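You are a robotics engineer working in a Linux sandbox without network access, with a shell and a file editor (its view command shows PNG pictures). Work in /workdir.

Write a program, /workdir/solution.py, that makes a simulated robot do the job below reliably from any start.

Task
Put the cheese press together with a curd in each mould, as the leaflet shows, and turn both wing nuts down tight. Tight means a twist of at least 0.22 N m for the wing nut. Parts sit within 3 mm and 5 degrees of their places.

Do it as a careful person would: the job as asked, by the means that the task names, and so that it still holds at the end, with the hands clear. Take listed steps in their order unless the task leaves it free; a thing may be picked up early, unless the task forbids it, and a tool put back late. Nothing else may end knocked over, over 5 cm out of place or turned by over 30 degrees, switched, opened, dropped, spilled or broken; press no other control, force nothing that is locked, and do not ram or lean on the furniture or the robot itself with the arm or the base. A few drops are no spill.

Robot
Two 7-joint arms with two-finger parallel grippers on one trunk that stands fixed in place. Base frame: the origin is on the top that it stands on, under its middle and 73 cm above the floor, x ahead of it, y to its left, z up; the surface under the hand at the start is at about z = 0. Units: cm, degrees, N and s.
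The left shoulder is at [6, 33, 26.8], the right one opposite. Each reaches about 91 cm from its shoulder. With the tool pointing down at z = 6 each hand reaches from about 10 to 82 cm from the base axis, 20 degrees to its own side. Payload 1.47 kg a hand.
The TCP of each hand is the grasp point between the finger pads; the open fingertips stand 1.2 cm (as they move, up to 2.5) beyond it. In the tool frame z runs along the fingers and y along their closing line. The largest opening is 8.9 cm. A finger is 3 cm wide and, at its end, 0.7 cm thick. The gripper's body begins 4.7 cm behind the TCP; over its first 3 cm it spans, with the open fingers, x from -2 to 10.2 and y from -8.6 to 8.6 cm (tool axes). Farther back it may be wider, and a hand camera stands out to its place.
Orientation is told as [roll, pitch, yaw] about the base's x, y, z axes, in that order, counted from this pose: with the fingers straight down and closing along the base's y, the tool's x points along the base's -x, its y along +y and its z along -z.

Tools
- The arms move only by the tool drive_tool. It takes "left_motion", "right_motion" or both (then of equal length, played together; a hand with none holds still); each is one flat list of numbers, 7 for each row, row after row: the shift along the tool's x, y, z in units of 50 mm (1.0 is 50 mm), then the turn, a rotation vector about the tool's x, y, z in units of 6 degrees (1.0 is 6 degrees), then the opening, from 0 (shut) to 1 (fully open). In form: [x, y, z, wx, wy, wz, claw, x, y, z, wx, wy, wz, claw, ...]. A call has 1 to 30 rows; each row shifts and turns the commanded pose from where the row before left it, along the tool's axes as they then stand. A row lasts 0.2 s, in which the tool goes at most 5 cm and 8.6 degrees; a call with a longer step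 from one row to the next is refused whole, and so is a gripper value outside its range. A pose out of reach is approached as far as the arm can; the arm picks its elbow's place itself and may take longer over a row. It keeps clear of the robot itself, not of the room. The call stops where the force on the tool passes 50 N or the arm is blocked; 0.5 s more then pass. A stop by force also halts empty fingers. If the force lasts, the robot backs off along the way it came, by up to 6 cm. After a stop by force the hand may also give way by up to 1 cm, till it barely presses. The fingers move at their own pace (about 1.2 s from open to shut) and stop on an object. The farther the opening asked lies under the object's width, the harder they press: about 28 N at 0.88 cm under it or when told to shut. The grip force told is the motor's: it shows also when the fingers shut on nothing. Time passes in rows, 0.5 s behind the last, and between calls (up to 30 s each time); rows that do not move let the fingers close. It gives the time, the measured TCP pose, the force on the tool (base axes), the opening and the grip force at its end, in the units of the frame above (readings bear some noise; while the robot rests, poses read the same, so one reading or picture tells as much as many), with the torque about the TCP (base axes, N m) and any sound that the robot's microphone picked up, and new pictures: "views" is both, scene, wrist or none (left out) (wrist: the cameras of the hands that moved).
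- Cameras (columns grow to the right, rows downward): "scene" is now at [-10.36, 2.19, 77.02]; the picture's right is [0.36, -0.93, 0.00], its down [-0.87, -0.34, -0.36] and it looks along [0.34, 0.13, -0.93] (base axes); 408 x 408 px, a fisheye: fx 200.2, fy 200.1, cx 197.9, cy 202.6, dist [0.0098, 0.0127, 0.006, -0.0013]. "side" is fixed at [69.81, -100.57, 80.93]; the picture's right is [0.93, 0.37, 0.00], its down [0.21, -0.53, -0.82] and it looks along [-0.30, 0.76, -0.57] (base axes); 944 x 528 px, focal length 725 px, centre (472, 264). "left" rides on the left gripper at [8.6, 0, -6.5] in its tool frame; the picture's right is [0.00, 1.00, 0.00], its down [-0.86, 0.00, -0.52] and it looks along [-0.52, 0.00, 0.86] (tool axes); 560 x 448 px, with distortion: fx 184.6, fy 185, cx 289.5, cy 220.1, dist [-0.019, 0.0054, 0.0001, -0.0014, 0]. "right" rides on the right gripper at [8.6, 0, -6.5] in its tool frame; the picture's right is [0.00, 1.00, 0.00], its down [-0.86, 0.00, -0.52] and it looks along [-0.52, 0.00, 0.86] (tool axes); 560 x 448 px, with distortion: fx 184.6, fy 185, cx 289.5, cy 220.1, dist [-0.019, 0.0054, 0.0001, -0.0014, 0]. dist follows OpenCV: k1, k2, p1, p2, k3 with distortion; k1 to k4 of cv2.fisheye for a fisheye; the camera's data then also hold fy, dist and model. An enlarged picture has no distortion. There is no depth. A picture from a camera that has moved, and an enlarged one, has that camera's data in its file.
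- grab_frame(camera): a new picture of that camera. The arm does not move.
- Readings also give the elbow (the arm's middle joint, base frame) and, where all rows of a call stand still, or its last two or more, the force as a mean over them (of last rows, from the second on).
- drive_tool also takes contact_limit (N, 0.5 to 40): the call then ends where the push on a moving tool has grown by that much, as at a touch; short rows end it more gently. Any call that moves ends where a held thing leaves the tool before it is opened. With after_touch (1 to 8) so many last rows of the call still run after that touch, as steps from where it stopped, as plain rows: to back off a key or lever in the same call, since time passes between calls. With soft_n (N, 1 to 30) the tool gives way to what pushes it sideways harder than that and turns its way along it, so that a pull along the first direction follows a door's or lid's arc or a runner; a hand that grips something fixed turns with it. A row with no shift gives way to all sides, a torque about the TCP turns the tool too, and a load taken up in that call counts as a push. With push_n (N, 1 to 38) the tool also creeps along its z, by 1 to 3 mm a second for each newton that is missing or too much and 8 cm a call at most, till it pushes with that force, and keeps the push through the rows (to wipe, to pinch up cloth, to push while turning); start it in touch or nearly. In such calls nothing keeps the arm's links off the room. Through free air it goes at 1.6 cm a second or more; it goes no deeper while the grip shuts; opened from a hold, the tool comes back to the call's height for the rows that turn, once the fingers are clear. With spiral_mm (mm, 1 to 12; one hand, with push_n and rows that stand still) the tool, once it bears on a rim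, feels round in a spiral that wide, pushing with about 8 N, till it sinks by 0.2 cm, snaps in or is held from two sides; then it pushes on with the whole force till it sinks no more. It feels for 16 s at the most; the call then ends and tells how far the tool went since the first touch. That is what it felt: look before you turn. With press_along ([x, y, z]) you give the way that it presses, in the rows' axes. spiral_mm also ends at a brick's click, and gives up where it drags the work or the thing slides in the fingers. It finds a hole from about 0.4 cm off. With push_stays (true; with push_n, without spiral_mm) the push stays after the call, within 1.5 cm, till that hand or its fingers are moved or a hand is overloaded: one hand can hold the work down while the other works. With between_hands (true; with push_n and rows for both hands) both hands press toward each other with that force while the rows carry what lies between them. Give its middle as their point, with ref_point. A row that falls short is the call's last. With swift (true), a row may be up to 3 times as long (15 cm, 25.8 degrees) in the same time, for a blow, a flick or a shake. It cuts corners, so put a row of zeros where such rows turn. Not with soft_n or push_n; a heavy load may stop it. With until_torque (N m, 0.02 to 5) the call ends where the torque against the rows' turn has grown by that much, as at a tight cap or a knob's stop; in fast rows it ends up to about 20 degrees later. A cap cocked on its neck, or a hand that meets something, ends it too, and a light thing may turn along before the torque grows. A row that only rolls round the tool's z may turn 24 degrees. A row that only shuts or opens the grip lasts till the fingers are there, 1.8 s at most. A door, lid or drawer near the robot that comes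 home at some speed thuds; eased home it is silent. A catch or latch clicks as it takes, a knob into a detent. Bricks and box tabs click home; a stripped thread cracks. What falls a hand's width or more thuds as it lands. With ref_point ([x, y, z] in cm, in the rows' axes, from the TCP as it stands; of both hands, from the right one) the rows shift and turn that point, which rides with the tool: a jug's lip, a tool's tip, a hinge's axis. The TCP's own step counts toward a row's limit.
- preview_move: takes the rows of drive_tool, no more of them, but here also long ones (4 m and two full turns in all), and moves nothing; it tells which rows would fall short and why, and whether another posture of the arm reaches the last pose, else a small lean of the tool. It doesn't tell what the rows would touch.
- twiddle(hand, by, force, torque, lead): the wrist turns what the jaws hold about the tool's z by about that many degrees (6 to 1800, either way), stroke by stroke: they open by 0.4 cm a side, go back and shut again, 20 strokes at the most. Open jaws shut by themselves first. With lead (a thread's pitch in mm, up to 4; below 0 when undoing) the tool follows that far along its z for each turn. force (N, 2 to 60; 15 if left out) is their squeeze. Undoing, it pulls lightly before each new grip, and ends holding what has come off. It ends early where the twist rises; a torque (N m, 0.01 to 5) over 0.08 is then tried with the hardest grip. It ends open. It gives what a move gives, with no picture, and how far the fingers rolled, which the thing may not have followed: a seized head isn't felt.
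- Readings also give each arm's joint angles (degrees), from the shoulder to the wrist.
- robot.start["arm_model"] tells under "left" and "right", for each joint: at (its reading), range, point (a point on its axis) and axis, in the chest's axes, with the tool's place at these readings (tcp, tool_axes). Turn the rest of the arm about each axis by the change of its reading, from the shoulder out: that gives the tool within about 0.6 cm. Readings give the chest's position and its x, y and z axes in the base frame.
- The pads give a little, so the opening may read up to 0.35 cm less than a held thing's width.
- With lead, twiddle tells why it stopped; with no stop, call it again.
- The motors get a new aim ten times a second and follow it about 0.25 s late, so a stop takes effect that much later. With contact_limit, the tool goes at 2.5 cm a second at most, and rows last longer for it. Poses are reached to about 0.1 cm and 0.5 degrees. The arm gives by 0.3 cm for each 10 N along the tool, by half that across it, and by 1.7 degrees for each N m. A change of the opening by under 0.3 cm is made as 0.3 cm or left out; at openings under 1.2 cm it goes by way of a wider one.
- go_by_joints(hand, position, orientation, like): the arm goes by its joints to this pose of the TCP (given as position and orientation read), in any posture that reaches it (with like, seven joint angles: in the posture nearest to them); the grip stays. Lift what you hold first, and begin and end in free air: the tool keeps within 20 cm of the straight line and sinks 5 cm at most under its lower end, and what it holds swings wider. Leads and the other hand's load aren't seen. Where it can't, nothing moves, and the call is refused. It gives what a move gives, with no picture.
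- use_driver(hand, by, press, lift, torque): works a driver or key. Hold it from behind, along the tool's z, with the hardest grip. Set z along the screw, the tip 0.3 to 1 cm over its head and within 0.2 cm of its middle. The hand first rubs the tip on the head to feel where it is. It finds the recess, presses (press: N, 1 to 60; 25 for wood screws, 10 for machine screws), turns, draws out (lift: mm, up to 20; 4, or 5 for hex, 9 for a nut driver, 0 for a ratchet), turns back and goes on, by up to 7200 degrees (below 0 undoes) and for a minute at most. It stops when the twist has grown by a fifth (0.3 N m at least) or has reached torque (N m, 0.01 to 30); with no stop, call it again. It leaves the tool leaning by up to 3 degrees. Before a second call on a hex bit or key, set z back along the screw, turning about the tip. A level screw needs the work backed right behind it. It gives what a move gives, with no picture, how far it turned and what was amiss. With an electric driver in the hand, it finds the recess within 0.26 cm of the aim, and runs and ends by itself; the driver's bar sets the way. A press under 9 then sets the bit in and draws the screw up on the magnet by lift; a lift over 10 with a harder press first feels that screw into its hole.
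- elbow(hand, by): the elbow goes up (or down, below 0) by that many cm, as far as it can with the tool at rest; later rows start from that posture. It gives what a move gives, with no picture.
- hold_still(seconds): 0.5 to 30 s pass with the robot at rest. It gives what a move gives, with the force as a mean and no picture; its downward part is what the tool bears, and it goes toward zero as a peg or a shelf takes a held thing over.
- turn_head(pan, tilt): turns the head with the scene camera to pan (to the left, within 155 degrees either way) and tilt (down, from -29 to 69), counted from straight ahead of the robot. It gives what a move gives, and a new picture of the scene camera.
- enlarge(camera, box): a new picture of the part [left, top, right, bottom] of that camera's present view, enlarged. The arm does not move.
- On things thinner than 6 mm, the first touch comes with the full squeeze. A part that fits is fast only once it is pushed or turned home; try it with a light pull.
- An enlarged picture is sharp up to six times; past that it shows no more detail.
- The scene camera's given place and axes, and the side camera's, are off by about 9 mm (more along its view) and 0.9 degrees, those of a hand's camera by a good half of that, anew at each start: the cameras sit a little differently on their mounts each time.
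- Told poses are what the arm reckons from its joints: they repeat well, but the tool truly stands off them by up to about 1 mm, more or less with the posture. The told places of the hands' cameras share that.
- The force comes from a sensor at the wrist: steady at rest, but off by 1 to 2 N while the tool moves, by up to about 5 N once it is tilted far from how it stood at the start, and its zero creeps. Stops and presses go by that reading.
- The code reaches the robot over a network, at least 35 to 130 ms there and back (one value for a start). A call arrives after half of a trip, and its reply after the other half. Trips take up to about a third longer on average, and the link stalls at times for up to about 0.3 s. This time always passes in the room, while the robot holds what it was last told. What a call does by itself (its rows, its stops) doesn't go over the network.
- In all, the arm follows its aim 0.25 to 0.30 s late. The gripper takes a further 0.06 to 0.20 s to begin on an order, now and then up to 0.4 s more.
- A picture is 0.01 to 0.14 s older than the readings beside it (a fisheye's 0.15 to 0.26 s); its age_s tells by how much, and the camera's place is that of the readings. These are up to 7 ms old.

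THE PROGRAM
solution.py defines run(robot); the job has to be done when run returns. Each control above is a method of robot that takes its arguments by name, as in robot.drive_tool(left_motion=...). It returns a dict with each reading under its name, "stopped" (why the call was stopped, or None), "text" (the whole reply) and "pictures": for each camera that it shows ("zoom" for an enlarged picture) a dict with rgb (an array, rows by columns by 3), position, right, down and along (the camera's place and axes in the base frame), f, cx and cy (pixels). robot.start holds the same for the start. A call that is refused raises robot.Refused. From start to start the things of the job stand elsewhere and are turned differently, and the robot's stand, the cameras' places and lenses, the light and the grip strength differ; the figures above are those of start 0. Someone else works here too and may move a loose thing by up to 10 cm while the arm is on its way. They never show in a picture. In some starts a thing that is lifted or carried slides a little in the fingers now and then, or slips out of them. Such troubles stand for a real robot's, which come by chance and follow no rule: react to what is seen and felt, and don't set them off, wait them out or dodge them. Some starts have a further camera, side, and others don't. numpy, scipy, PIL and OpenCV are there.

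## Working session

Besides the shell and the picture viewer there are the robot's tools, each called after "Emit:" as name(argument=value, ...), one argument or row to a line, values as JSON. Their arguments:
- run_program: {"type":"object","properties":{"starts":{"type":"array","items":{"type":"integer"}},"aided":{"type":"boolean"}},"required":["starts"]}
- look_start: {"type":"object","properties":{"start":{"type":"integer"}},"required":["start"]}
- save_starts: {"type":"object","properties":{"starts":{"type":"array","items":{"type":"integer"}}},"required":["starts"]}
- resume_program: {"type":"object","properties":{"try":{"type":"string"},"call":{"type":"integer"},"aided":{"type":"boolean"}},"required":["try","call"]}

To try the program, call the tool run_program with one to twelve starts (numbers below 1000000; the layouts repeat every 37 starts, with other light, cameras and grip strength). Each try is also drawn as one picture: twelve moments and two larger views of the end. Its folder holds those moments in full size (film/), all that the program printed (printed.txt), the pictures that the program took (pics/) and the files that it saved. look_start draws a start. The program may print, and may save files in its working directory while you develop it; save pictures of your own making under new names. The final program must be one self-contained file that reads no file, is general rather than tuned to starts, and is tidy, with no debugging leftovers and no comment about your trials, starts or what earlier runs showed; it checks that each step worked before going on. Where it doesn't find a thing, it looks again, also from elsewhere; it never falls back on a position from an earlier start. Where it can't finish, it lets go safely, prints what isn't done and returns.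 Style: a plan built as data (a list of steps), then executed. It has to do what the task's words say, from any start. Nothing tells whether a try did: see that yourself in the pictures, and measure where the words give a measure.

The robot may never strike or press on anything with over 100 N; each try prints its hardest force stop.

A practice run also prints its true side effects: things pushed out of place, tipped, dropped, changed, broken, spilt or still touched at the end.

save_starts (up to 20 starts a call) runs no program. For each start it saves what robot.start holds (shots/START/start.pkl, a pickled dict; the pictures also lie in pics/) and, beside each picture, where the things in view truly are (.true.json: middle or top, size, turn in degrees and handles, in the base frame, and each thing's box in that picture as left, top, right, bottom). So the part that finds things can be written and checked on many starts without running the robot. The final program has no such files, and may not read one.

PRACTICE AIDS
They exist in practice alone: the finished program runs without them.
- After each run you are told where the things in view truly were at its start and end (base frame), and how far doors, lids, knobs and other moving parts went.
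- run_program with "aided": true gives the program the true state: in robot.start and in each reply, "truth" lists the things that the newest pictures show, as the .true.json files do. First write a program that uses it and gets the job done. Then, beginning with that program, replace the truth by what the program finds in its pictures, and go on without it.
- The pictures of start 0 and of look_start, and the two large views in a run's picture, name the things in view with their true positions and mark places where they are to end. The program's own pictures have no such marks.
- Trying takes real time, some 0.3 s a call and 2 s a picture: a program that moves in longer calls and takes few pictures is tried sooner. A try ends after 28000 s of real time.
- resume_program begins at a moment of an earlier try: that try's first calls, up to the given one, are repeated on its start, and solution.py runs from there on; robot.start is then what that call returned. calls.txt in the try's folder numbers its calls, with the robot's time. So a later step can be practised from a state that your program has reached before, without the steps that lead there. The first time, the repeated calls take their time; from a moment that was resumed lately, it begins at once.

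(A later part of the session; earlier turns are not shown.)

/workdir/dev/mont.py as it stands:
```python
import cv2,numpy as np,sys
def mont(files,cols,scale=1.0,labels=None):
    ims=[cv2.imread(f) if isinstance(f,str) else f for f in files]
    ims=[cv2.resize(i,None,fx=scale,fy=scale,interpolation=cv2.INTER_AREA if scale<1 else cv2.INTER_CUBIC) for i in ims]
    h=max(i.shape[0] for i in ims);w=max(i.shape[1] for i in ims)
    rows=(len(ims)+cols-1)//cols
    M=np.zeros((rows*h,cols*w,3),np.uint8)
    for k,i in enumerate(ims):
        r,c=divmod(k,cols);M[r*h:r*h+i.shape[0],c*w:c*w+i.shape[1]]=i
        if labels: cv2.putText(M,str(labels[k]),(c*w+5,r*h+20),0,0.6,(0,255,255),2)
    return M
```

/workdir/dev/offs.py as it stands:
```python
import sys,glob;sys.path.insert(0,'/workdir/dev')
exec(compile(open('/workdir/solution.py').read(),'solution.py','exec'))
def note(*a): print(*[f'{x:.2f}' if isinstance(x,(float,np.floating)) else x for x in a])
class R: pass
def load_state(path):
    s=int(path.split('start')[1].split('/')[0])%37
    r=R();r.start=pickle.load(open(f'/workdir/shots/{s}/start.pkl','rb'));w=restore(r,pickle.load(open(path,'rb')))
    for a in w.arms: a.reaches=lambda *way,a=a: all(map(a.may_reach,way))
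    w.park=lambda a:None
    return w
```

```bash
cd /workdir; sed -n 360,700p src/g_work.py; cat src/h_plan.py src/i_run.py; cat dev/hooks.py dev/r11.py dev/build.sh
```

```text
        while height > -0.3 * firm + 1e-6:
            gentle = -0.5 < height - entry < 0.8 or height < 0.8
            height = max(height - (0.18 if gentle else 0.5), -0.3 * firm)
            frames.append(raised(end, height))
        touched = arm.follow(frames, contact_limit=3 if self.held.thing.kind.squeezed else 6)
        left = arm.pose[2, 3] - end[2, 3]
        note("lower", touched, left, arm.read("force"), arm.read("moment"))  # dev
        return left

    def feel_in(self, arm):
        """Feels round in a spiral until the part sinks into its place."""
        self.link.call("drive_tool", **arm.rows([arm.aim] * 3, arm.claw), push_n=3, spiral_mm=4,
                       press_along=(-arm.aim[2, :3]).tolist())
        note("spiral", arm.pose[:3, 3] - arm.aim[:3, 3], self.link.reply["stopped"])  # dev
        arm.aim = arm.pose

    def seat(self, step):
        return self.built[step.onto].pose @ pose((step.x, 0, step.z))

    def measure_place(self, step, view, play):
        """Corrects the pose of what a part is to go onto, as this arm sees it from here."""
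        parent = self.built[step.onto]
        fit = self.refit(parent, view, (play, play, 0.04, 0.01, 0.01, 0.3))
        if fit.count > 40 and fit.support < 0.35:
            raise Lost(f"the place for {step.name} is not as it should be", parent)
        if fit.support > 0.55:
            self.follow_press(parent, fit.pose)

    def follow_press(self, part, seen):
        """Takes note that a part of the press is seen in a new pose. The press can slide on the mat, as a whole."""
        change = levelled(seen, part.pose[2, 3]) @ inverse(part.pose)
        for thing in set(self.built.values()):
            thing.pose = change @ thing.pose

    def sight(self, step, grasp):
        """Measures a part's place with the hand still empty, for the part will hide it."""
        arm, seat = grasp.arm, self.seat(step)
        arm.claw = FULL_OPENING
        with contextlib.suppress(Trouble):
            self.travel(arm, raised(seat @ grasp.put @ inverse(grasp.hold), step.entry + (12 if step.x == 0 else 4)))
            self.measure_place(step, self.close_look(arm, (step.kind.shape, raised(seat, step.entry - 2)), margin=3), 0.3)

    def line_up(self, step):
        """Brings the held part over its place, measuring both in one picture. Returns the tool's pose there."""
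        grasp = self.held
        arm, shape = grasp.arm, step.kind.shape

        def tool():
            return self.seat(step) @ grasp.put @ inverse(grasp.hold)

        self.travel(arm, raised(tool(), step.entry + HOVER))
        for _ in range(3):
            mouth = raised(self.seat(step), step.entry - 2)
            view = self.close_look(arm, (shape, arm.pose @ grasp.hold), (shape, mouth), margin=2.5)
            self.check_hold(view)
            self.measure_place(step, view, 0.15)
            hover = raised(tool(), step.entry + HOVER)
            if alike(hover, view.tool, 0.3, 2):
                break
            arm.move(hover, step=0.5)
        arm.move(raised(tool(), step.entry + 1.2), step=0.8)
        return tool()

    def insert(self, step):
        """Lowers the held part into its place, and feels for the way in where it catches on the rim."""
        grasp = self.held
        arm, entry, firm = grasp.arm, step.entry - grasp.drop, grasp.drop == 0
        enough = 0.9 if entry < 0.8 else 0.5 if firm else 1.0
        for _ in range(3):
            end = raised(self.line_up(step), grasp.drop)
            for attempt in range(4):
                left = self.lower(arm, raised(arm.aim, (end - arm.aim)[2, 3]) if attempt else end, entry, firm)
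                if left < enough:
                    return
                if left > entry - 0.6 or attempt == 2:
                    if step.kind.squeezed or attempt == 3:
                        break
                    self.feel_in(arm)
            arm.move(raised(arm.aim, max(0, entry + 2 - left)), step=1.5)
        raise Trouble(f"{step.name} does not go into its place")

    def can_stand(self, thing, frame, spot):
        """Whether the nearest hand could stand a thing up on a spot, if it lay in this pose."""
        arm, present, thing.pose = self.nearest_arm(spot[:3, 3]), thing.pose, frame
        found = any(grasps(self.bench, [arm], thing, standing(thing.kind, spot)))
        thing.pose = present
        return found

    def waypoints(self, spots):
        """(thing, goal) pairs that would lay a thing on a free spot so that it can be stood up, or else
        set a nut there so that it rolls flat."""
        for (thing, spot), aside in itertools.product(spots, (45, -45, 0, 90, -90)):
            laid = on_its_side(thing.kind, spot, heading(self.nearest_arm(spot[:3, 3]).shoulder - spot[:3, 3]) + aside)
            if thing.kind.shape.reach < 6 and self.can_stand(thing, laid, spot):
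                yield thing, Goal(laid, drop=0.6)
        for roll, (thing, spot), bearing in itertools.product((35, -35, 55, -55), spots, (180, 90, -90, 0)):
            if thing.kind is NUT and abs(thing.pose[2, 0]) > 0.4:
                yield thing, Goal(on_its_side(NUT, spot, bearing, roll), drop=0.3)

    def shift(self, thing, goal):
        """Moves a thing to a goal on the mat, if a hand can."""
        grasp = self.choose([thing], goal)
        if grasp:
            self.take(grasp)
            self.put_down(goal.pose @ grasp.put, grasp.drop)
            if abs(goal.pose[2, 0]) > 0.4:
                self.look_afresh(thing)
        return grasp is not None

    def nudge(self, thing):
        """Pushes a thing a little way, if a hand can, and looks how it then lies."""
        ways = sorted(pushes(self.bench, self.arms, thing), key=lambda way: way[0])
        for _, arm, start, end in ways[:8]:
            arm.claw = 0
            if arm.reaches(raised(start, STANDOFF), start, end):
                note("nudge", arm.name, thing.middle, start[:3, 3], end[:3, 3])  # dev
                self.travel(arm, raised(start, STANDOFF))
                arm.move(raised(start, 4), step=2)
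                if not arm.move(start, step=0.5, contact_limit=5):
                    arm.move(end, step=0.3, contact_limit=5)
                    arm.move(pose(0.15 * (start - end)[:3, 3]) @ arm.aim, step=0.5)
                arm.move(raised(arm.aim, STANDOFF), step=2)
                self.look_afresh(thing)
                return True
        return False

    def look_afresh(self, thing):
        self.forget(thing)
        self.search(thing.middle, thing.kind)

    def rearrange(self, things, seat):
        """Makes one of these things easier to take, for no hand can bring any to its seat as it is."""
        spots = [(thing, spot) for thing in things
                 for spot in self.bench.free_spots(thing, (seat[:3, 3] + 3 * thing.middle) / 4)]
        if (any(self.shift(thing, standing(thing.kind, spot)) for thing, spot in spots)
                or any(self.shift(thing, goal) for thing, goal in self.waypoints(spots))):
            return
        self.failed.clear()
        before = things[0]
        self.look_afresh(before)
        for thing in self.bench.loose(before.kind):
            unchanged = np.linalg.norm(thing.middle - before.middle) < 0.6 and abs(lean(thing.pose) - lean(before.pose)) < 15
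            if unchanged and not self.nudge(thing):
                raise Trouble(f"no hand can take the {thing.kind.name}")

    def put_down(self, spot, drop):
        grasp = self.held
        arm, thing = grasp.arm, grasp.thing
        self.travel(arm, raised(spot @ inverse(grasp.hold), 4))
        with contextlib.suppress(Trouble):
            self.check_hold(self.close_look(arm, (thing.kind.shape, arm.pose @ grasp.hold)))
        end = raised(spot @ inverse(grasp.hold), drop)
        arm.move(raised(end, 3), step=1)
        self.lower(arm, end, 0, drop == 0)
        thing.pose = spot if lean(spot) > 45 else levelled(spot, MAT_TOP)
        self.let_go(arm)

    def judge(self, thing, views):
        """The fit of a part in its seat, unless the pictures show it clearly better elsewhere."""
        others = self.bench.besides(thing)
        seated = examine(thing.kind, thing.pose, views, others, play=(0.25, 0.25, 0.03, 0.1, 0.1, 2), reach=0.4)
        free = max((examine(thing.kind, raised(thing.pose, height), views, others, play=(0.4, 0.4, 0.4, 4, 4, 3))
                    for height in (0, 0.3)), key=lambda fit: fit.support)
        for fit in seated, free: note("judge", thing.kind.name, differences(np.array([thing.pose, fit.pose]))[0], fit.support, fit.colour, fit.count)  # dev
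        SHOW(views[-1], thing.kind, seated.pose, "judged")  # dev
        return free if free.support > seated.support + 0.06 else seated

    def confirm(self, step, grasp):
        """Looks whether a part sits in its place, in doubt from two more sides, and if so counts the step as done."""
        arm, thing = grasp.arm, grasp.thing
        views = [self.close_look(arm, (step.kind.shape, thing.pose))]
        if self.built[step.onto].kind is MOULD:
            self.measure_place(step, views[0], 0.25)
        thing.pose = seat = self.seat(step) @ grasp.put
        fit = self.judge(thing, views)
        if fit.close_trust < 0.6 or not sits(step, seat, fit.pose):
            fit = self.judge(thing, views + self.look_round(arm, thing.middle, (-110, 110), 28))
        if fit.close_trust < 0.45:
            self.forget(thing)
            raise Lost(f"{step.name} is not to be seen in its place", thing)
        thing.pose = fit.pose
        if not sits(step, seat, thing.pose):
            raise Trouble(f"{step.name} does not sit in its place")
        self.count_in(step, thing)

    def place(self, step):
        """Puts a part in its place, or, if no hand can as yet, prepares for that."""
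        seat, things = self.seat(step), self.bench.loose(step.kind)
        if not things:
            raise Lost(f"no {step.kind.name} is to be seen", Thing(step.kind, seat))
        to_base = inverse(self.built["base"].pose)
        on_the_press = [thing for thing in things if (np.abs(carry(to_base, thing.middle)[:2]) < (16.5, 6.5)).all()]
        things = on_the_press or things
        grasp = self.choose(things, Goal(seat, step.entry + HOVER, step.kind.drop, 3 if step.kind is NUT else 62))
        if not grasp:
            self.rearrange(things, seat)
            return
        if step.onto == "base":
            self.sight(step, grasp)
        self.take(grasp)
        self.insert(step)
        grasp.thing.pose = self.seat(step) @ grasp.put
        self.let_go(grasp.arm)
        self.confirm(step, grasp)

    # ------------------------------------------------------------ turning the nuts

    def at_hub(self, arm, nut, twist=None):
        """The tool pose at a nut's hub: with the wrist at some twist, or else so that the wings bear on the pads' edges."""
        height = MAT_TOP + NUT_SEAT + 0.55 + fingertip(HUB)
        place = arm.coordinates(pose((*nut.pose[:2, 3], height), DOWN))
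        place[5] = (heading(nut.pose[:3, 0]) - WING_LAG - place[1] + 60) % 180 - 60 if twist is None else twist
        return arm.frame(place)

    def watch(self, arm, nut):
        """Measures how a nut stands on its rod, from two opposite sides so that the camera's errors cancel."""
        places = []
        for twist in (-90, 90):
            arm.roll(arm.twist - twist)
            view, best = self.close_look(arm, (NUT.shape, nut.pose)), Fit(nut.pose, 0, 0)
            for angle in (0, 15, -15, 30, -30, 45, -45, 60, -60, 75, -75, 90):
                fit = examine(NUT, nut.pose @ spin(Z * angle), [view], self.bench.besides(nut),
                              play=(0.3, 0.3, 0.15, 0.01, 0.01, 15))
                best = max(best, fit, key=lambda fit: fit.close_trust)
                if best.close_trust > 0.8:
                    break
            note("watch", best.pose[:3, 3], wrap(2 * (heading(best.pose[:3, 0]) - heading(nut.pose[:3, 0]))) / 2, best.support, best.colour, best.count)  # dev
            SHOW(view, NUT, best.pose, "rod")  # dev
            if best.close_trust < 0.45:
                arm.move(raised(arm.aim, 6), step=2)
                raise Lost("a wing nut is not to be seen on its rod", nut)
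            places.append(best.pose[:3, 3])
            nut.pose = pose(nut.pose[:3, 3], turn(Z * heading(best.pose[:3, 0])))
        nut.pose[:3, 3] = np.mean(places, axis=0)

    def stroke(self, arm, nut, wanted):
        """Turns a nut by up to half a turn, or until it takes the wanted twist. Returns the angle and that twist."""
        arm.move(self.at_hub(arm, nut), step=1)
        unloaded, start, felt = arm.read("moment")[2], arm.twist, 0.0
        arm.grip(0)
        log = [arm.twist, arm.read("opening"), arm.read("force")]  # dev
        try:
            if abs(arm.read("opening") - HUB) < 0.5:
                arm.move(raised(arm.aim, -0.1))
                resists = arm.roll(arm.twist + 90, 20, until_torque=0.12)
                while resists and felt < wanted and arm.twist > -90:
                    arm.roll(6)
                    felt = arm.read("moment")[2] - unloaded
                    log.append(f"{arm.twist:.0f}:{felt:.2f}")  # dev
                nut.pose = nut.pose @ spin(Z * (arm.twist - start))
            note("stroke", self.built["wing nut 2"] is nut, *log, arm.read("moment")[2])  # dev
        finally:
            arm.grip(ROUND_THE_WINGS)
        return start - arm.twist, felt

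    def screw(self, nut, angle, wanted):
        """Turns a nut down by about an angle, or until it takes the wanted twist. Returns the twist that it took."""
        arm = self.nearest_arm(nut.middle)
        arm.claw = ROUND_THE_WINGS
        self.travel(arm, raised(self.at_hub(arm, nut, -90), 3))
        self.watch(arm, nut)
        for _ in range(3 + angle // 150):
            turned, felt = self.stroke(arm, nut, wanted)
            self.watch(arm, nut)
            angle -= turned
            if angle < 90 or felt >= wanted:
                break
        arm.move(raised(arm.aim, 6), step=2)
        return felt

    def run_down(self, step):
        """Brings a nut close above its washer."""
        nut = self.built[step.nut]
        self.screw(nut, round((nut.pose[2, 3] - MAT_TOP - NUT_SEAT - 0.2) / LEAD * 360), 0.15)
        if nut.pose[2, 3] > MAT_TOP + NUT_SEAT + 0.55:
            raise Trouble(f"{step.nut} does not run down its rod")
        self.built[step.name] = nut

    def tighten(self, step):
        """Gives the nuts half a turn each in turn, so that the bar stays level, until both take the twist."""
        nuts = [self.built[name] for name in step.nuts]
        for _ in range(8):
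            felt = [self.screw(nut, 180, step.twist) for nut in nuts]
            if min(felt) >= step.twist:
                break
        else:
            raise Trouble("the wing nuts do not get tight")
        if max(nut.pose[2, 3] for nut in nuts) > MAT_TOP + NUT_SEAT + 0.5:
            raise Trouble("a wing nut binds before it is down on its washer")
        print("The wing nuts took {:.2f} and {:.2f} N m.".format(*felt))
        self.built[step.name] = nuts[0]

    # ------------------------------------------------------------ recovering

    def unload(self):
        """Sets what is in the hand down on a free spot."""
        grasp = self.held
        arm, thing = grasp.arm, grasp.thing
        for spot in self.bench.free_spots(thing, arm.aim[:3, 3]):
            ways = ways_to_put(self.bench, [arm], thing, grasp.pinch, inverse(grasp.hold), Goal(spot, drop=0.9))[arm]
            for _, put, drop in sorted(ways, key=lambda way: way[0])[:2]:
                with contextlib.suppress(Trouble):
                    return self.put_down(spot @ put, drop)
                if not (self.held and self.holding(grasp)):
                    return
        self.travel(arm, raised(grasp.origin, 5))
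        self.set_down()

    def set_down(self):
        """Lowers what is in the hand until it meets something, and lets it go there."""
        arm, thing = self.held.arm, self.held.thing
        arm.move(raised(arm.aim, -arm.aim[2, 3]), step=0.5, contact_limit=5)
        thing.pose = arm.pose @ self.held.hold
        self.let_go(arm)

    def recover(self, trouble):
        """Empties the hand, and looks again where things may have changed."""
        self.link.call("hold_still", seconds=1.0)
        grasp = self.held
        if grasp and self.holding(grasp):
            self.unload()
        if self.held:
            grasp.thing.pose, self.held = grasp.arm.pose @ grasp.hold, None
            self.forget(grasp.thing)
            trouble = Lost(f"the {grasp.thing.kind.name} has fallen", grasp.thing)
            grasp.arm.move(raised(grasp.arm.aim, 6), step=2)
        if isinstance(trouble, Lost):
            self.search(trouble.place, trouble.kind)

    def stand_down(self):
        """Lets go of anything that is still held, and takes both hands away."""
        for release in (self.unload, self.set_down):
            with contextlib.suppress(Trouble):
                if self.held and self.holding(self.held):
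                    release()
        self.held = None
        for arm in self.arms if self.bench else ():
            with contextlib.suppress(Trouble):
                self.park(arm)


# ---------------------------------------------------------------- the plan

TIGHT = 0.75    # N m: well over the 0.22 asked for, as a nut loses some twist while the other is turned
ATTEMPTS = 12   # at each step


def on_rods(name, kind, x, z):
    return Place(name, kind, "base", x, z, ROD_TOP - z)


PLAN = [Survey("finding the parts"),
        Place("the pan", PAN, "base", 0, RECESS_FLOOR, BASE_TOP - RECESS_FLOOR),
        Place("the mould holder", HOLDER, "the pan", 0, FLOOR, 2 - FLOOR),
        *(Place(f"mould {n}", MOULD, "the mould holder", x, 0, 1.0) for n, x in enumerate(MOULDS, 1)),
        *(Place(f"curd {n}", CURD, f"mould {n}", 0, FLOOR, 6.5 - FLOOR) for n in (1, 2, 3)),
        *(Place(f"plunger {n}", PLUNGER, f"mould {n}", 0, FLOOR + 4.2, 2.3 - FLOOR) for n in (1, 2, 3)),
        *(on_rods(f"spacer {n}", SPACER, x, BASE_TOP) for n, x in enumerate(RODS, 1)),
        on_rods("the guide bar", GUIDE_BAR, 0, BASE_TOP + 8),
        on_rods("the press bar", PRESS_BAR, 0, STEMS_TOP),
        *(on_rods(f"washer {n}", WASHER, x, STEMS_TOP + 1.8) for n, x in enumerate(RODS, 1)),
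        *(on_rods(f"wing nut {n}", NUT, x, ROD_TOP - PLAIN_TIP) for n, x in enumerate(RODS, 1)),
        *(RunDown(f"running down wing nut {n}", f"wing nut {n}") for n in (2, 1)),
        Tighten("tightening the wing nuts", ("wing nut 1", "wing nut 2"), TIGHT)]


def run(robot):
    worker, attempts, trouble = Worker(robot, PLAN), collections.Counter(), None
    while worker.undone() and attempts[worker.undone()[0]] < ATTEMPTS:
        step = worker.undone()[0]
        attempts[step] += 1
        try:
            if trouble:
                worker.recover(trouble)
                trouble = None
            if worker.undone()[:1] == [step]:
                worker.perform(step)
                dump(worker, f"{PLAN.index(step):02d}" if step.name in worker.built else f"r{_N[0]}")  # dev
        except Exception as error:
            print(f"At {step.name}: {error}")
            note("TROUBLE", error, "" if isinstance(error, Trouble) else traceback.format_exc()[-600:]); dump(worker, f"t{_N[0]}")  # dev
            trouble = error
    worker.stand_down()
    left = ", ".join(step.name for step in worker.undone())
    print(f"Not done: {left}." if left else "The press is put together and both wing nuts are tight.")


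# ---- dev hooks
import pickle, time, traceback, os
np.set_printoptions(precision=2,suppress=True,linewidth=250)
_F=None;_T0=time.time();_W=None;_N=[0]
def note(*a):
    global _F
    if _F is None:_F=open('out.txt','w')
    c=_W.link.reply['clock'] if _W else 0
    print(f'{c:6.1f} #{_N[0]}',*[f'{x:.2f}' if isinstance(x,(float,np.floating)) else x for x in a],file=_F,flush=True)
def DEBUG(kind,rated,g): note('  detect',kind.name,' '.join(f'({f.trust:.2f} n{f.count} {f.pose[:3,3].round().astype(int)} {lean(f.pose):.0f})' for f in sorted(rated,key=lambda f:-f.trust)[:4]))
REC=[];_S={};DELTA=False
def SHOW(view,kind,fr,tag=''):
    mid=carry(fr,kind.shape.middle);ax=turn(Z*heading(view.tool[:3,0]));T=_TRUTH.get('now',[])
    if T:
        arm=_W.arms[view.side<0];REC.append(dict(call=_N[0],kind=kind.name,tag=tag,pose=fr,mid=mid,tool=view.tool,aim=arm.aim,side=view.side,truth=[{k:t[k] for k in('name','centre','yaw','tilt')} for t in T],corr=arm.correction))
    im=_S.get(id(view))
    if im is None or im[0] is not view: _S.clear();im=_S[id(view)]=(view,view.rgb[...,::-1].copy(),_N[0])
    sh=kind.shape;P=carry(fr,sh.outline(carry(inverse(fr),view.eye)));ok=view.open_to(P,[(sh,fr,-.03)])
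    for u in view.project(P[ok])[0]: cv2.circle(im[1],tuple(np.round(u*16).astype(int).tolist()),14,(255,0,255),-1,cv2.LINE_AA,4)
    cv2.imwrite(f'ov_{im[2]:04d}.jpg',im[1])
_TRUTH={}
def truth_of(w,thing):
    T=[t for t in _TRUTH.get('now',[]) if np.linalg.norm(np.array(t['centre'])-thing.middle)<1.5 and t['name'].split()[-1][:4] in thing.kind.name+' round']
    note('  truth',thing.middle,[(t['name'],t['centre'],t['foot_top_z'],t['tilt'],t['yaw']) for t in T])
class Counted:
    def __init__(s,r): s._r=r;s.start=r.start;s.Refused=r.Refused
    def __getattr__(s,k):
        f=getattr(s._r,k)
        def g(**kw):
            _N[0]+=1;r=f(**kw)
            if k=='enlarge': _SIDES[_N[0]]=kw['camera']
            if k=='enlarge' and _W and DELTA:
                a=[a for a in _W.arms if a.name==kw['camera']][0];note('  delta',differences(np.array([pose(a.aim[:3,3]),pose(a.pose[:3,3])]))[0,:3],turn_vector(a.pose[:3,:3]@a.aim[:3,:3].T))
            if r.get('truth'): _TRUTH['now']=r['truth']['things'] if isinstance(r['truth'],dict) else r['truth']
            if k=='preview_move' and 'fall short' in r['text']: note('  preview',r['text'][:150].replace('\n',' '))
            elif k not in('preview_move','enlarge') and r.get('stopped'): note('  stop',r['stopped'][:70])
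            return r
        return g
KINDS={k.name:k for k in(BASE,*PARTS)}
def dump(w,tag):
    b=w.bench
    if not w.built: return
    pickle.dump(dict(call=_N[0],sides=_SIDES,tag=tag,key=KEY(w.link.reply),mat=b.mat.pose,things=[(t.kind.name,t.pose,t.placed) for t in b.things],built={k:b.things.index(t) for k,t in w.built.items()},
        arms=[dict(correction=a.correction,bias=a.bias,aim=a.aim,claw=a.claw,lens={**a.lens,'rgb':np.zeros(a.lens['rgb'].shape[:2]+(0,),np.uint8)}) for a in w.arms]),open(f'state_{tag}.pkl','wb'))
    note('=====',tag)
    if REC: pickle.dump(REC,open('rec.pkl','wb'))
def KEY(r): return np.r_[r['left_joint angles'],r['right_joint angles'],r['left_position'],r['right_position'],r['clock']/10]
def find_state(robot):
    import glob
    if robot.start['clock']<1: return None
    best=min(((np.abs(d['key']-KEY(robot.start)).max(),i,d) for i,f in enumerate(sorted(glob.glob('/workdir/runs/*/state_*.pkl'))[::-1][:400]) for d in [pickle.load(open(f,'rb'))] if 'key' in d),key=lambda e:e[:2])
    note('resume',best[0],best[2]['tag']);return best[2]
def restore(robot,d):
    robot.start=dict(robot.start);robot.start['pictures']={n:a['lens'] for n,a in zip(('left','right'),d['arms'])}
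    robot.start['pictures']={n:{**p,'rgb':np.zeros(p['rgb'].shape[:2]+(3,),np.uint8)} for n,p in robot.start['pictures'].items()};w=_Worker(robot,PLAN);w.bench=Bench(d['mat']);w.bench.things=[Thing(KINDS[n],p,pl) for n,p,pl in d['things']];w.built={k:w.bench.things[i] for k,i in d['built'].items()}
    w.built[PLAN[0].name]=w.built['base']
    for a,x in zip(w.arms,d['arms']): a.__dict__.update(x)
    _N[0]=d['call'];return w

_SIDES={};_Worker=Worker;_run=run
def begin(robot):
    global _W
    robot=Counted(robot);d=find_state(robot)
    _W=restore(robot,d) if d else _Worker(robot,PLAN)
    return _W
def run(robot):
    global Worker
    w=begin(robot);Worker=lambda *a:w
    _run(robot);note('RESULT',[s.name for s in w.undone()][:1],'real',time.time()-_T0)
cd /workdir; cat src/[a-i]_*.py dev/hooks.py "$@" > solution.py; python3 -m pyflakes solution.py 2>/dev/null | head
```

```bash
cd /workdir; ls runs | tail -30; cat dev/sm.sh dev/lg.sh dev/replay.py dev/peek.py dev/ovs.py; bash dev/sm.sh 034 110 | head -120
```

```text
027_start2
028_start2
029_start2
030_start2
031_start2
032_start13
032_start16
032_start20
032_start27
032_start29
032_start3
032_start30
032_start4
032_start5
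032_start6
032_start8
032_start9
033_start30
034_start11
034_start12
034_start13
034_start14
034_start16
034_start17
034_start27
034_start29
034_start4
034_start5
034_start6
034_start9
# sm.sh RUNPREFIX : troubles, spirals and the end of each start
for d in /workdir/runs/$1_start*; do echo "--- $(basename $d) last: $(grep -a '===== [0-9s]' $d/out.txt | tail -n 1 | sed 's/  */ /g')"; grep -a "TROUBLE\|spiral \|Error\|real \|RESULT" $d/out.txt | sed 's/  */ /g; s/; the commanded.*//; s/stopped in row .* (.* hand): //; s/it sank and.*/sank/; s/TROUBLE/T/' | cut -c1-${2:-130} | uniq -f2; done
# lg.sh run [from-tag] : the log, short
grep -v "  detect\| things \|  stop stopped in row.*changed" /workdir/runs/$1/out.txt | sed -n "/${2:-.}/,\$p" | sed 's/  */ /g' | cut -c1-${3:-190}
exec(open('/workdir/dev/offs.py').read())
import json,resource
def rss(): return resource.getrusage(resource.RUSAGE_SELF).ru_maxrss//1024
@functools.cache
def sides(run): return max((pickle.load(open(f,'rb')).get('sides',{}) for f in glob.glob(f'/workdir/runs/{run}/state_*.pkl')),key=len)
def views_of(run,first,last,w=None,opening=8.9):
    V=[]
    for k,cam in sides(run).items():
        if first<=k<=last:
            f=f'/workdir/runs/{run}/pics/{k:03d}_zoom'
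            if not os.path.exists(f+'.json'): continue
            c=json.load(open(f+'.json'));c['rgb']=cv2.imread(f+'.png')[...,::-1].copy();side=1 if cam=='left' else -1
            v=View(c,w.arms[side<0].correction if w else np.eye(4),side);v.hand=[(hand_model(opening)[0],v.tool,.12)];v.call=k;V.append(v)
    return V
def survey_of(run):
    w=load_state(f'/workdir/runs/{run}/state_00.pkl');return w,[v for v in views_of(run,0,_N[0],w) if v.focal>250]
def feats(view):
    rgb=cv2.GaussianBlur(view.rgb,(0,0),0.8).astype(np.float32);green=is_green(rgb)
    mat=np.median(rgb[green],axis=0) if green.mean()>0.01 else rgb.mean()*np.array([0.5,0.72,0.6])
    logs=np.log((rgb+4)/(mat+4));return np.stack([logs[...,0]-logs[...,1],logs[...,2]-logs[...,1],logs[...,1]],-1)
# peek.py RUN x y z half [n] : crops of a run's first pictures round a point
import sys,glob,json,numpy as np,cv2
def crops(run,p,half,n=4,first=0,last=9999):
    out=[]
    for f in sorted(glob.glob(f'/workdir/runs/{run}/pics/*zoom.json')):
        k=int(f.split('/')[-1].split('_')[0])
        if not first<=k<=last: continue
        c=json.load(open(f));d=np.array(p)-c['position'];z=d@c['along']
        if z<1: continue
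        u,v=d@c['right']/z*c['f']+c['cx'],d@c['down']/z*c['f']+c['cy'];r=half/z*c['f']
        im=cv2.imread(f[:-5]+'.png');h,w=im.shape[:2]
        if r<u<w-r and r<v<h-r: out.append((-r,k,cv2.resize(im[int(v-r):int(v+r),int(u-r):int(u+r)],(240,240),interpolation=cv2.INTER_CUBIC)))
    out=sorted(out,key=lambda e:e[:2])[:n]
    for _,k,im in out: cv2.putText(im,str(k),(3,15),0,.5,(255,255,255))
    return np.hstack([o[2] for o in out]+[np.zeros((240,240,3),np.uint8)]*(n-len(out)))
if __name__=='__main__':
    rows=[]
    for a in sys.argv[1:]:
        run,*v=a.split(',');v=list(map(float,v));rows.append(crops(run,v[:3],v[3],5,*map(int,v[4:])))
    cv2.imwrite('/tmp/m.jpg',np.vstack(rows))
import sys,glob,cv2;sys.path.insert(0,'/workdir/dev')
from mont import mont
# usage: ovs.py cols scale run:call,call ...
cols=int(sys.argv[1]);sc=float(sys.argv[2]);F=[];L=[]
for a in sys.argv[3:]:
    r,c=a.split(':');fs=sorted(glob.glob(f'/workdir/runs/{r}/ov_*.jpg'))
    if '-' in c: lo,hi=map(int,c.split('-'));fs=[f for f in fs if lo<=int(f[-8:-4])<=hi]
    else: fs=[f for f in fs if int(f[-8:-4]) in map(int,c.split(','))]
    F+=fs;L+=[r[:3]+'_'+r.split('start')[-1]+' '+f[-8:-4] for f in fs]
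cv2.imwrite('/tmp/m.jpg',mont(F,cols,sc,L),[1,88])
--- 034_start11 last:  85.4 #65 ===== 00
 132.8 #79 T the fingers met something beside the pan 
 169.6 #105 T no hand can take the pan 
 387.6 #248 RESULT ['the pan'] real 466.44
--- 034_start12 last:  715.7 #487 ===== 18
 610.1 #416 spiral [-0.04 -0.05 -2.58] sank
 733.8 #499 T the right hand did not get there: the held thing left the tool
 787.0 #537 T the wing nut is no longer where it was 
1052.7 #723 RESULT ['wing nut 2'] real 1601.74
--- 034_start13 last: 1001.7 #579 ===== 18
 531.7 #346 spiral [-0.16 -0.01 -0.05] None
 550.0 #348 spiral [ 0.01 -0.11 0. ] None
 569.4 #350 spiral [ 0.31 -0.47 -4.18] sank
 596.4 #358 spiral [ 0.01 -0.44 -4.75] None
 642.8 #382 spiral [-0.05 -0.08 -0.07] None
 661.0 #384 spiral [ 0. -0.11 -0.03] None
 678.9 #386 spiral [-0.12 0.02 -0.05] None
 703.4 #394 spiral [-0.09 -0.1 -0.03] None
 721.5 #396 spiral [-0.02 -0.13 0. ] None
 737.5 #398 spiral [ 0. -0.41 -4.57] None
 756.6 #409 T spacer 2 is not to be seen in its place 
1089.5 #635 T the wing nut is no longer where it was 
1373.0 #822 RESULT ['wing nut 2'] real 2547.17
--- 034_start14 last: 1398.2 #968 ===== 22
 312.5 #196 T the fingers missed the curd 
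1402.2 #970 RESULT [] real 2680.17
--- 034_start16 last: 1773.2 #1275 ===== 22
 284.1 #234 T the fingers met something beside the mould 
 809.5 #618 T the right hand did not get there: the held thing left the tool
1779.8 #1277 RESULT [] real 3298.49
--- 034_start17 last:  786.1 #478 ===== 13
 233.2 #143 T the fingers missed the mould 
 364.6 #221 T the fingers missed the curd 
 493.9 #317 T the place for plunger 1 is not as it should be 
 673.3 #426 spiral [ 0.02 -0.12 -0.03] None
 691.4 #428 spiral [ 0. -0.12 -0.05] None
 707.7 #430 spiral [ 0.1 -0.41 -4.77] None
 726.2 #441 T spacer 1 is not to be seen in its place 
 786.1 #478 T no guide bar is to be seen 
2122.7 #1317 RESULT ['the guide bar'] real 2700.83
--- 034_start27 last: 1163.0 #848 ===== 22
 619.9 #435 spiral [-0.04 -0.04 -2.34] sank
1169.3 #850 RESULT [] real 2222.65
--- 034_start29 last:  572.2 #391 ===== 13
 253.8 #167 T the fingers met something beside the mould 
 490.9 #337 spiral [-0.21 -0.27 -1.97] sank
 666.1 #461 T no guide bar is to be seen 
1909.3 #1224 RESULT ['the guide bar'] real 2460.27
--- 034_start4 last: 2172.0 #1555 ===== 22
 264.8 #182 T the mould is not as it should be between the fingers 
 267.2 #184 T the right hand did not get there: the held thing left the tool
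 268.8 #185 T no mould is to be seen 
 489.7 #339 T the mould is no longer where it was 
 588.8 #413 T no mould is to be seen 
 714.6 #493 T the mould is no longer where it was 
 811.1 #567 T no mould is to be seen 
 940.8 #647 T the mould is no longer where it was 
1611.5 #1125 T the right hand did not get there: the held thing left the tool
2174.7 #1557 RESULT [] real 3441.46
--- 034_start5 last: 1833.9 #1233 ===== 22
 568.6 #371 spiral [ 0.37 0.4 -0.12] None
 592.0 #383 spiral [-0.14 0.09 -0.71] sank
 622.1 #395 spiral [-0.13 0.17 -0.99] None
 625.0 #397 T the guide bar does not go into its place 
 641.2 #411 T the guide bar has shifted 
 686.6 #433 spiral [ 0.32 0.02 -0.26] None
 715.8 #445 spiral [ 0.4 0.32 -0.43] None
 745.5 #457 spiral [ 0.19 0.26 -0.71] None
 748.5 #459 T the guide bar does not go into its place 
 764.1 #473 T the guide bar has shifted 
 807.0 #495 spiral [-0.22 -0.36 -0.15] None
 836.5 #507 spiral [-0.27 0.69 -0.31] None
 866.1 #519 spiral [ 0.07 0.03 -0.37] None
 869.0 #521 T the guide bar does not go into its place 
 920.2 #549 spiral [-0.43 0.33 -0.04] None
 949.1 #561 spiral [-0.47 0.13 -0.08] None
 952.3 #566 T the guide bar is not as it should be between the fingers 
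 967.8 #580 T the guide bar is no longer where it was 
1840.1 #1235 RESULT [] real 4099.34
--- 034_start6 last:  768.8 #515 ===== 13
 217.2 #145 T the fingers missed the mould 
 247.1 #170 T the mould is no longer where it was 
 437.4 #293 spiral [ 0.37 0.07 -0.11] None
 455.8 #295 spiral [0.37 0.19 0.03] None
 474.0 #297 spiral [0.02 0.21 0.07] None
 487.5 #309 spiral [-0.1 -0.36 -1.69] sank
 513.3 #326 T the right hand did not get there: the held thing left the tool
 768.8 #515 T no guide bar is to be seen 
2093.8 #1353 RESULT ['the guide bar'] real 2777.70
--- 034_start9 last: 1383.8 #965 ===== 22
 190.5 #119 T the fingers missed the mould 
1390.2 #967 RESULT [] real 2710.96
```

```bash
cd /workdir; bash dev/lg.sh 034_start13 "===== 11" 200 | head -90
```

```text
 481.1 #325 ===== 11
 488.1 #328 grasp left spacer 2.86 [ 35.95 -12.86 9.6 -0. 0. -30.09] [ 53.83 -62.51 12.15 0. 0. 17.46] [0. 0. 8.6] 3.80 3.15
 494.1 #331 refit base [ 0.22 0.38 -0. -0. 0. -0.17] 0.70 0.46 87
 497.5 #334 refit spacer [-0.05 -0.1 -0.01 -0. -0. -0. ] 0.95 0.98 45
 504.3 #337 gripped False 1.84 21.7 [ 0.1 0.2 -0.2] [-0.01 0. 0. ]
 506.9 #340 hold 0 0.00 0 [-0.05 -0.11 0.02 -0.57 -0.41 -0.01] 0.96 0.98 34 1.84 21.2
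 510.7 #343 hold 0 0.00 0 [-0.01 -0.02 0.01 -0.13 0.18 -0. ] 0.96 0.98 36 1.84 21.4
 510.7 #343 refit base [ 0.02 0.08 -0.04 -0. 0. -0.06] 0.64 0.54 141
 514.5 #345 lower True 12.72 [0. 0.7 0.7] [-0.02 0.04 0. ]
 531.7 #346 spiral [-0.16 -0.01 -0.05] None
 533.1 #347 lower True 12.68 [-0.3 0.7 0.4] [-0.06 0. 0. ]
 550.0 #348 spiral [ 0.01 -0.11 0. ] None
 551.4 #349 lower True 12.65 [0.1 0.7 1.4] [0.01 0.08 0.01]
 551.4 #350 stop stopped in row 2 (left hand): it sank and bears again, or is held from
 569.4 #350 spiral [ 0.31 -0.47 -4.18] stopped in row 2 (left hand): it sank and bears again, or is held from two sides; the commanded pose is now the measured one
 570.5 #351 lower True 8.41 [0.3 0.6 1.4] [0.04 0.06 0.01]
 573.0 #355 hold 0 0.00 0 [-0.1 -0.01 -0.04 0.45 -0.56 0.01] 0.96 0.98 37 1.84 21.0
 573.0 #355 refit base [ 0.06 -0.05 -0.03 -0. 0. 0.11] 0.72 0.51 147
 577.0 #357 lower True 12.66 [0. 0.1 0.4] [0.06 0.05 0.01]
 596.4 #358 spiral [ 0.01 -0.44 -4.75] None
 600.7 #359 lower False -0.01 [ 2.4 -1.1 -0.1] [ 0.06 -0.02 0. ]
 604.4 #363 judge spacer [-0.05 0.39 0. -0.01 0.01 0. ] 0.46 0.97 30
 604.4 #363 judge spacer [-0.78 0.46 0.44 0.35 4.16 -0. ] 0.71 0.97 40
 604.4 #363 ===== 12
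 604.4 #364 grasp left spacer 2.12 [ 38.98 -18.72 9.6 0. 0. -6.47] [ 31.03 -37.87 12.15 0. 0. 7.69] [0. 0. 8.6] 3.80 3.15
 608.1 #367 refit base [ 0.22 -0.03 0. 0. 0. -0.03] 0.52 0.52 61
 610.0 #370 refit spacer [-0.04 -0.18 -0.01 0. -0. -0. ] 0.95 0.97 45
 616.8 #373 gripped False 1.84 23.7 [-0.2 -0.3 -0.8] [ 0.04 -0.01 0.01]
 619.3 #376 hold 0 0.00 0 [-0.04 -0.12 0.02 -0.59 -0.36 -0.01] 0.96 0.97 34 1.84 23.5
 621.9 #379 hold 0 0.00 0 [-0.02 -0.02 0.01 -0.15 0.1 -0. ] 0.96 0.98 34 1.84 23.8
 621.9 #379 refit base [ 0.16 -0.02 0. 0. 0. -0.05] 0.56 0.56 55
 625.8 #381 lower True 12.72 [0.2 0.1 1. ] [ 0.04 0.1 -0.01]
 642.8 #382 spiral [-0.05 -0.08 -0.07] None
 644.1 #383 lower True 12.64 [-0.3 0.4 0.9] [0. 0.06 0. ]
 661.0 #384 spiral [ 0. -0.11 -0.03] None
 662.1 #385 lower True 12.60 [0. 0.4 1.1] [-0.02 0.07 0. ]
 678.9 #386 spiral [-0.12 0.02 -0.05] None
 680.1 #387 lower True 12.55 [-0.1 0. 1. ] [0.03 0.11 0.01]
 682.1 #391 hold 0 0.00 0 [-0.15 -0.01 -0.05 0.33 -0.15 0.01] 0.95 0.99 37 1.84 23.3
 682.1 #391 refit base [ 0.04 0.01 0. 0. -0. -0.03] 0.52 0.55 55
 686.1 #393 lower True 12.60 [-0.1 0.2 0.8] [0.02 0.06 0. ]
 703.4 #394 spiral [-0.09 -0.1 -0.03] None
 704.6 #395 lower True 12.56 [-0.3 0.1 1.3] [0.04 0.05 0. ]
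 721.5 #396 spiral [-0.02 -0.13 0. ] None
 722.6 #397 lower True 12.58 [ 0.2 -0.1 0.4] [0.06 0.01 0. ]
 737.5 #398 spiral [ 0. -0.41 -4.57] None
 741.7 #399 lower False -0.04 [ 0.6 -0.6 -1.2] [ 0.02 -0.02 0.01]
 745.8 #403 judge spacer [ 0.04 0.12 0. 0. 0. -0. ] 0.25 0.79 29
 745.8 #403 judge spacer [ 0.28 0.78 0.51 1.19 -1.97 -0. ] 0.32 0.91 28
 756.6 #409 judge spacer [-0.15 0.12 0. 0. -0. 0. ] 0.31 0.82 88
 756.6 #409 judge spacer [-0.59 0.71 0.58 0.44 3.11 0. ] 0.42 0.96 100
 756.6 #409 TROUBLE spacer 2 is not to be seen in its place 
 756.6 #409 ===== t409
 776.3 #423 base [-0.93 0.03 0.05 -0. 0. 0.02] 0.74 296
 776.3 #423 recheck pan True 0.76 0.87 181
 776.3 #423 recheck mould holder True 0.85 0.54 88
 776.3 #423 recheck guide bar False 0.93 0.78 378
 776.3 #423 recheck press bar False 0.90 0.94 278
 776.3 #423 recheck mould True 0.90 0.86 208
 776.3 #423 recheck mould True 0.92 0.85 196
 776.3 #423 recheck curd True 0.00 0.50 0
 776.3 #423 recheck curd True 0.00 0.50 0
 776.3 #423 recheck plunger True 0.79 0.95 120
 776.3 #423 recheck plunger True 0.55 0.93 125
 776.3 #423 recheck washer False 0.83 0.85 116
 776.3 #423 recheck washer False 0.81 0.91 116
 776.3 #423 seat spacer 2 0.80 1.00 113
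 781.2 #426 grasp right guide bar 0.65 [33.27 72.53 3.64 -0. 0. 9.73] [40.25 52.61 14.19 0. 0. 37.18] [0. 0. 2.64] 5.80 0.00
 786.8 #429 refit base [ 0.22 -0.14 -0.01 0. -0. 0.11] 0.88 0.78 248
 789.2 #432 refit guide bar [ 0.11 -0.1 -0.03 -0. -0. 0.15] 0.97 0.94 168
 796.3 #435 gripped False 4.0 27.4 [0.7 0.9 0.2] [-0.11 0.1 0.01]
 798.8 #438 hold 0 0.00 0 [-0.1 0.03 0.04 -0.07 -0.03 -0.01] 0.94 0.83 118 4.0 27.0
 802.2 #441 hold 0 0.00 0 [ 0.01 0. -0. -0.06 -0.04 -0. ] 0.94 0.88 118 4.0 27.4
 802.2 #441 refit base [ 0. 0. 0. -0. 0. 0.] 0.00 0.50 0
 808.7 #443 lower True 3.67 [ 0.7 0.6 -1.3] [-0.08 0.09 0.01]
 809.8 #444 lower True 3.61 [ 0.3 0.3 -1.5] [-0.1 0.08 -0.01]
 812.9 #445 lower True 0.01 [0.8 0.4 0.1] [-0.13 0.06 0. ]
 816.6 #449 judge guide bar [-0.01 0.09 0.01 0. -0.01 -0.05] 0.93 0.80 137
 816.6 #449 judge guide bar [-0.04 0.08 0.09 -0.08 0.05 -0.05] 0.92 0.80 137
 816.6 #449 ===== 14
 816.6 #450 grasp right press bar 0.29 [48.42 41.09 3.76 0. -0. 48.8 ] [40.51 52.65 18.06 0. 0. 37.26] [0. 0. 2.76] 5.00 0.00
 818.4 #453 refit base [-0.06 -0.09 0. -0. -0. 0.11] 0.95 0.82 199
 820.6 #456 refit press bar [-0.19 0.04 -0.03 -0. 0. 0.12] 0.89 0.96 122
 827.3 #459 gripped False 3.2 25.8 [0. 0.4 0.2] [0.04 0.09 0.12]
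 829.8 #462 hold 0 0.00 0 [-0.03 0.02 0.06 0.05 -0.05 -0.03] 0.89 0.96 76 3.2 25.8
 832.4 #465 hold 0 0.00 0 [ 0.01 0.01 0.02 0.01 -0.19 -0.05] 0.85 0.99 76 3.2 26.3
 832.4 #465 refit base [-0. 0.03 0. 0. 0. -0.04] 0.94 0.76 62
 838.4 #467 lower True -0.13 [ 0.2 0.3 -0.3] [-0.1 0.05 0.01]
 842.3 #471 judge press bar [-0.21 0.04 -0.01 -0. 0.02 0.01] 0.85 0.99 114
 842.3 #471 judge press bar [ 0.04 0.03 0.01 -0.41 1.12 0.13] 0.89 0.99 116
```

```bash
cd /workdir; python3 dev/ovs.py 3 0.7 034_start13:331,343,355,363,367,379
```

```text
(no output)
```

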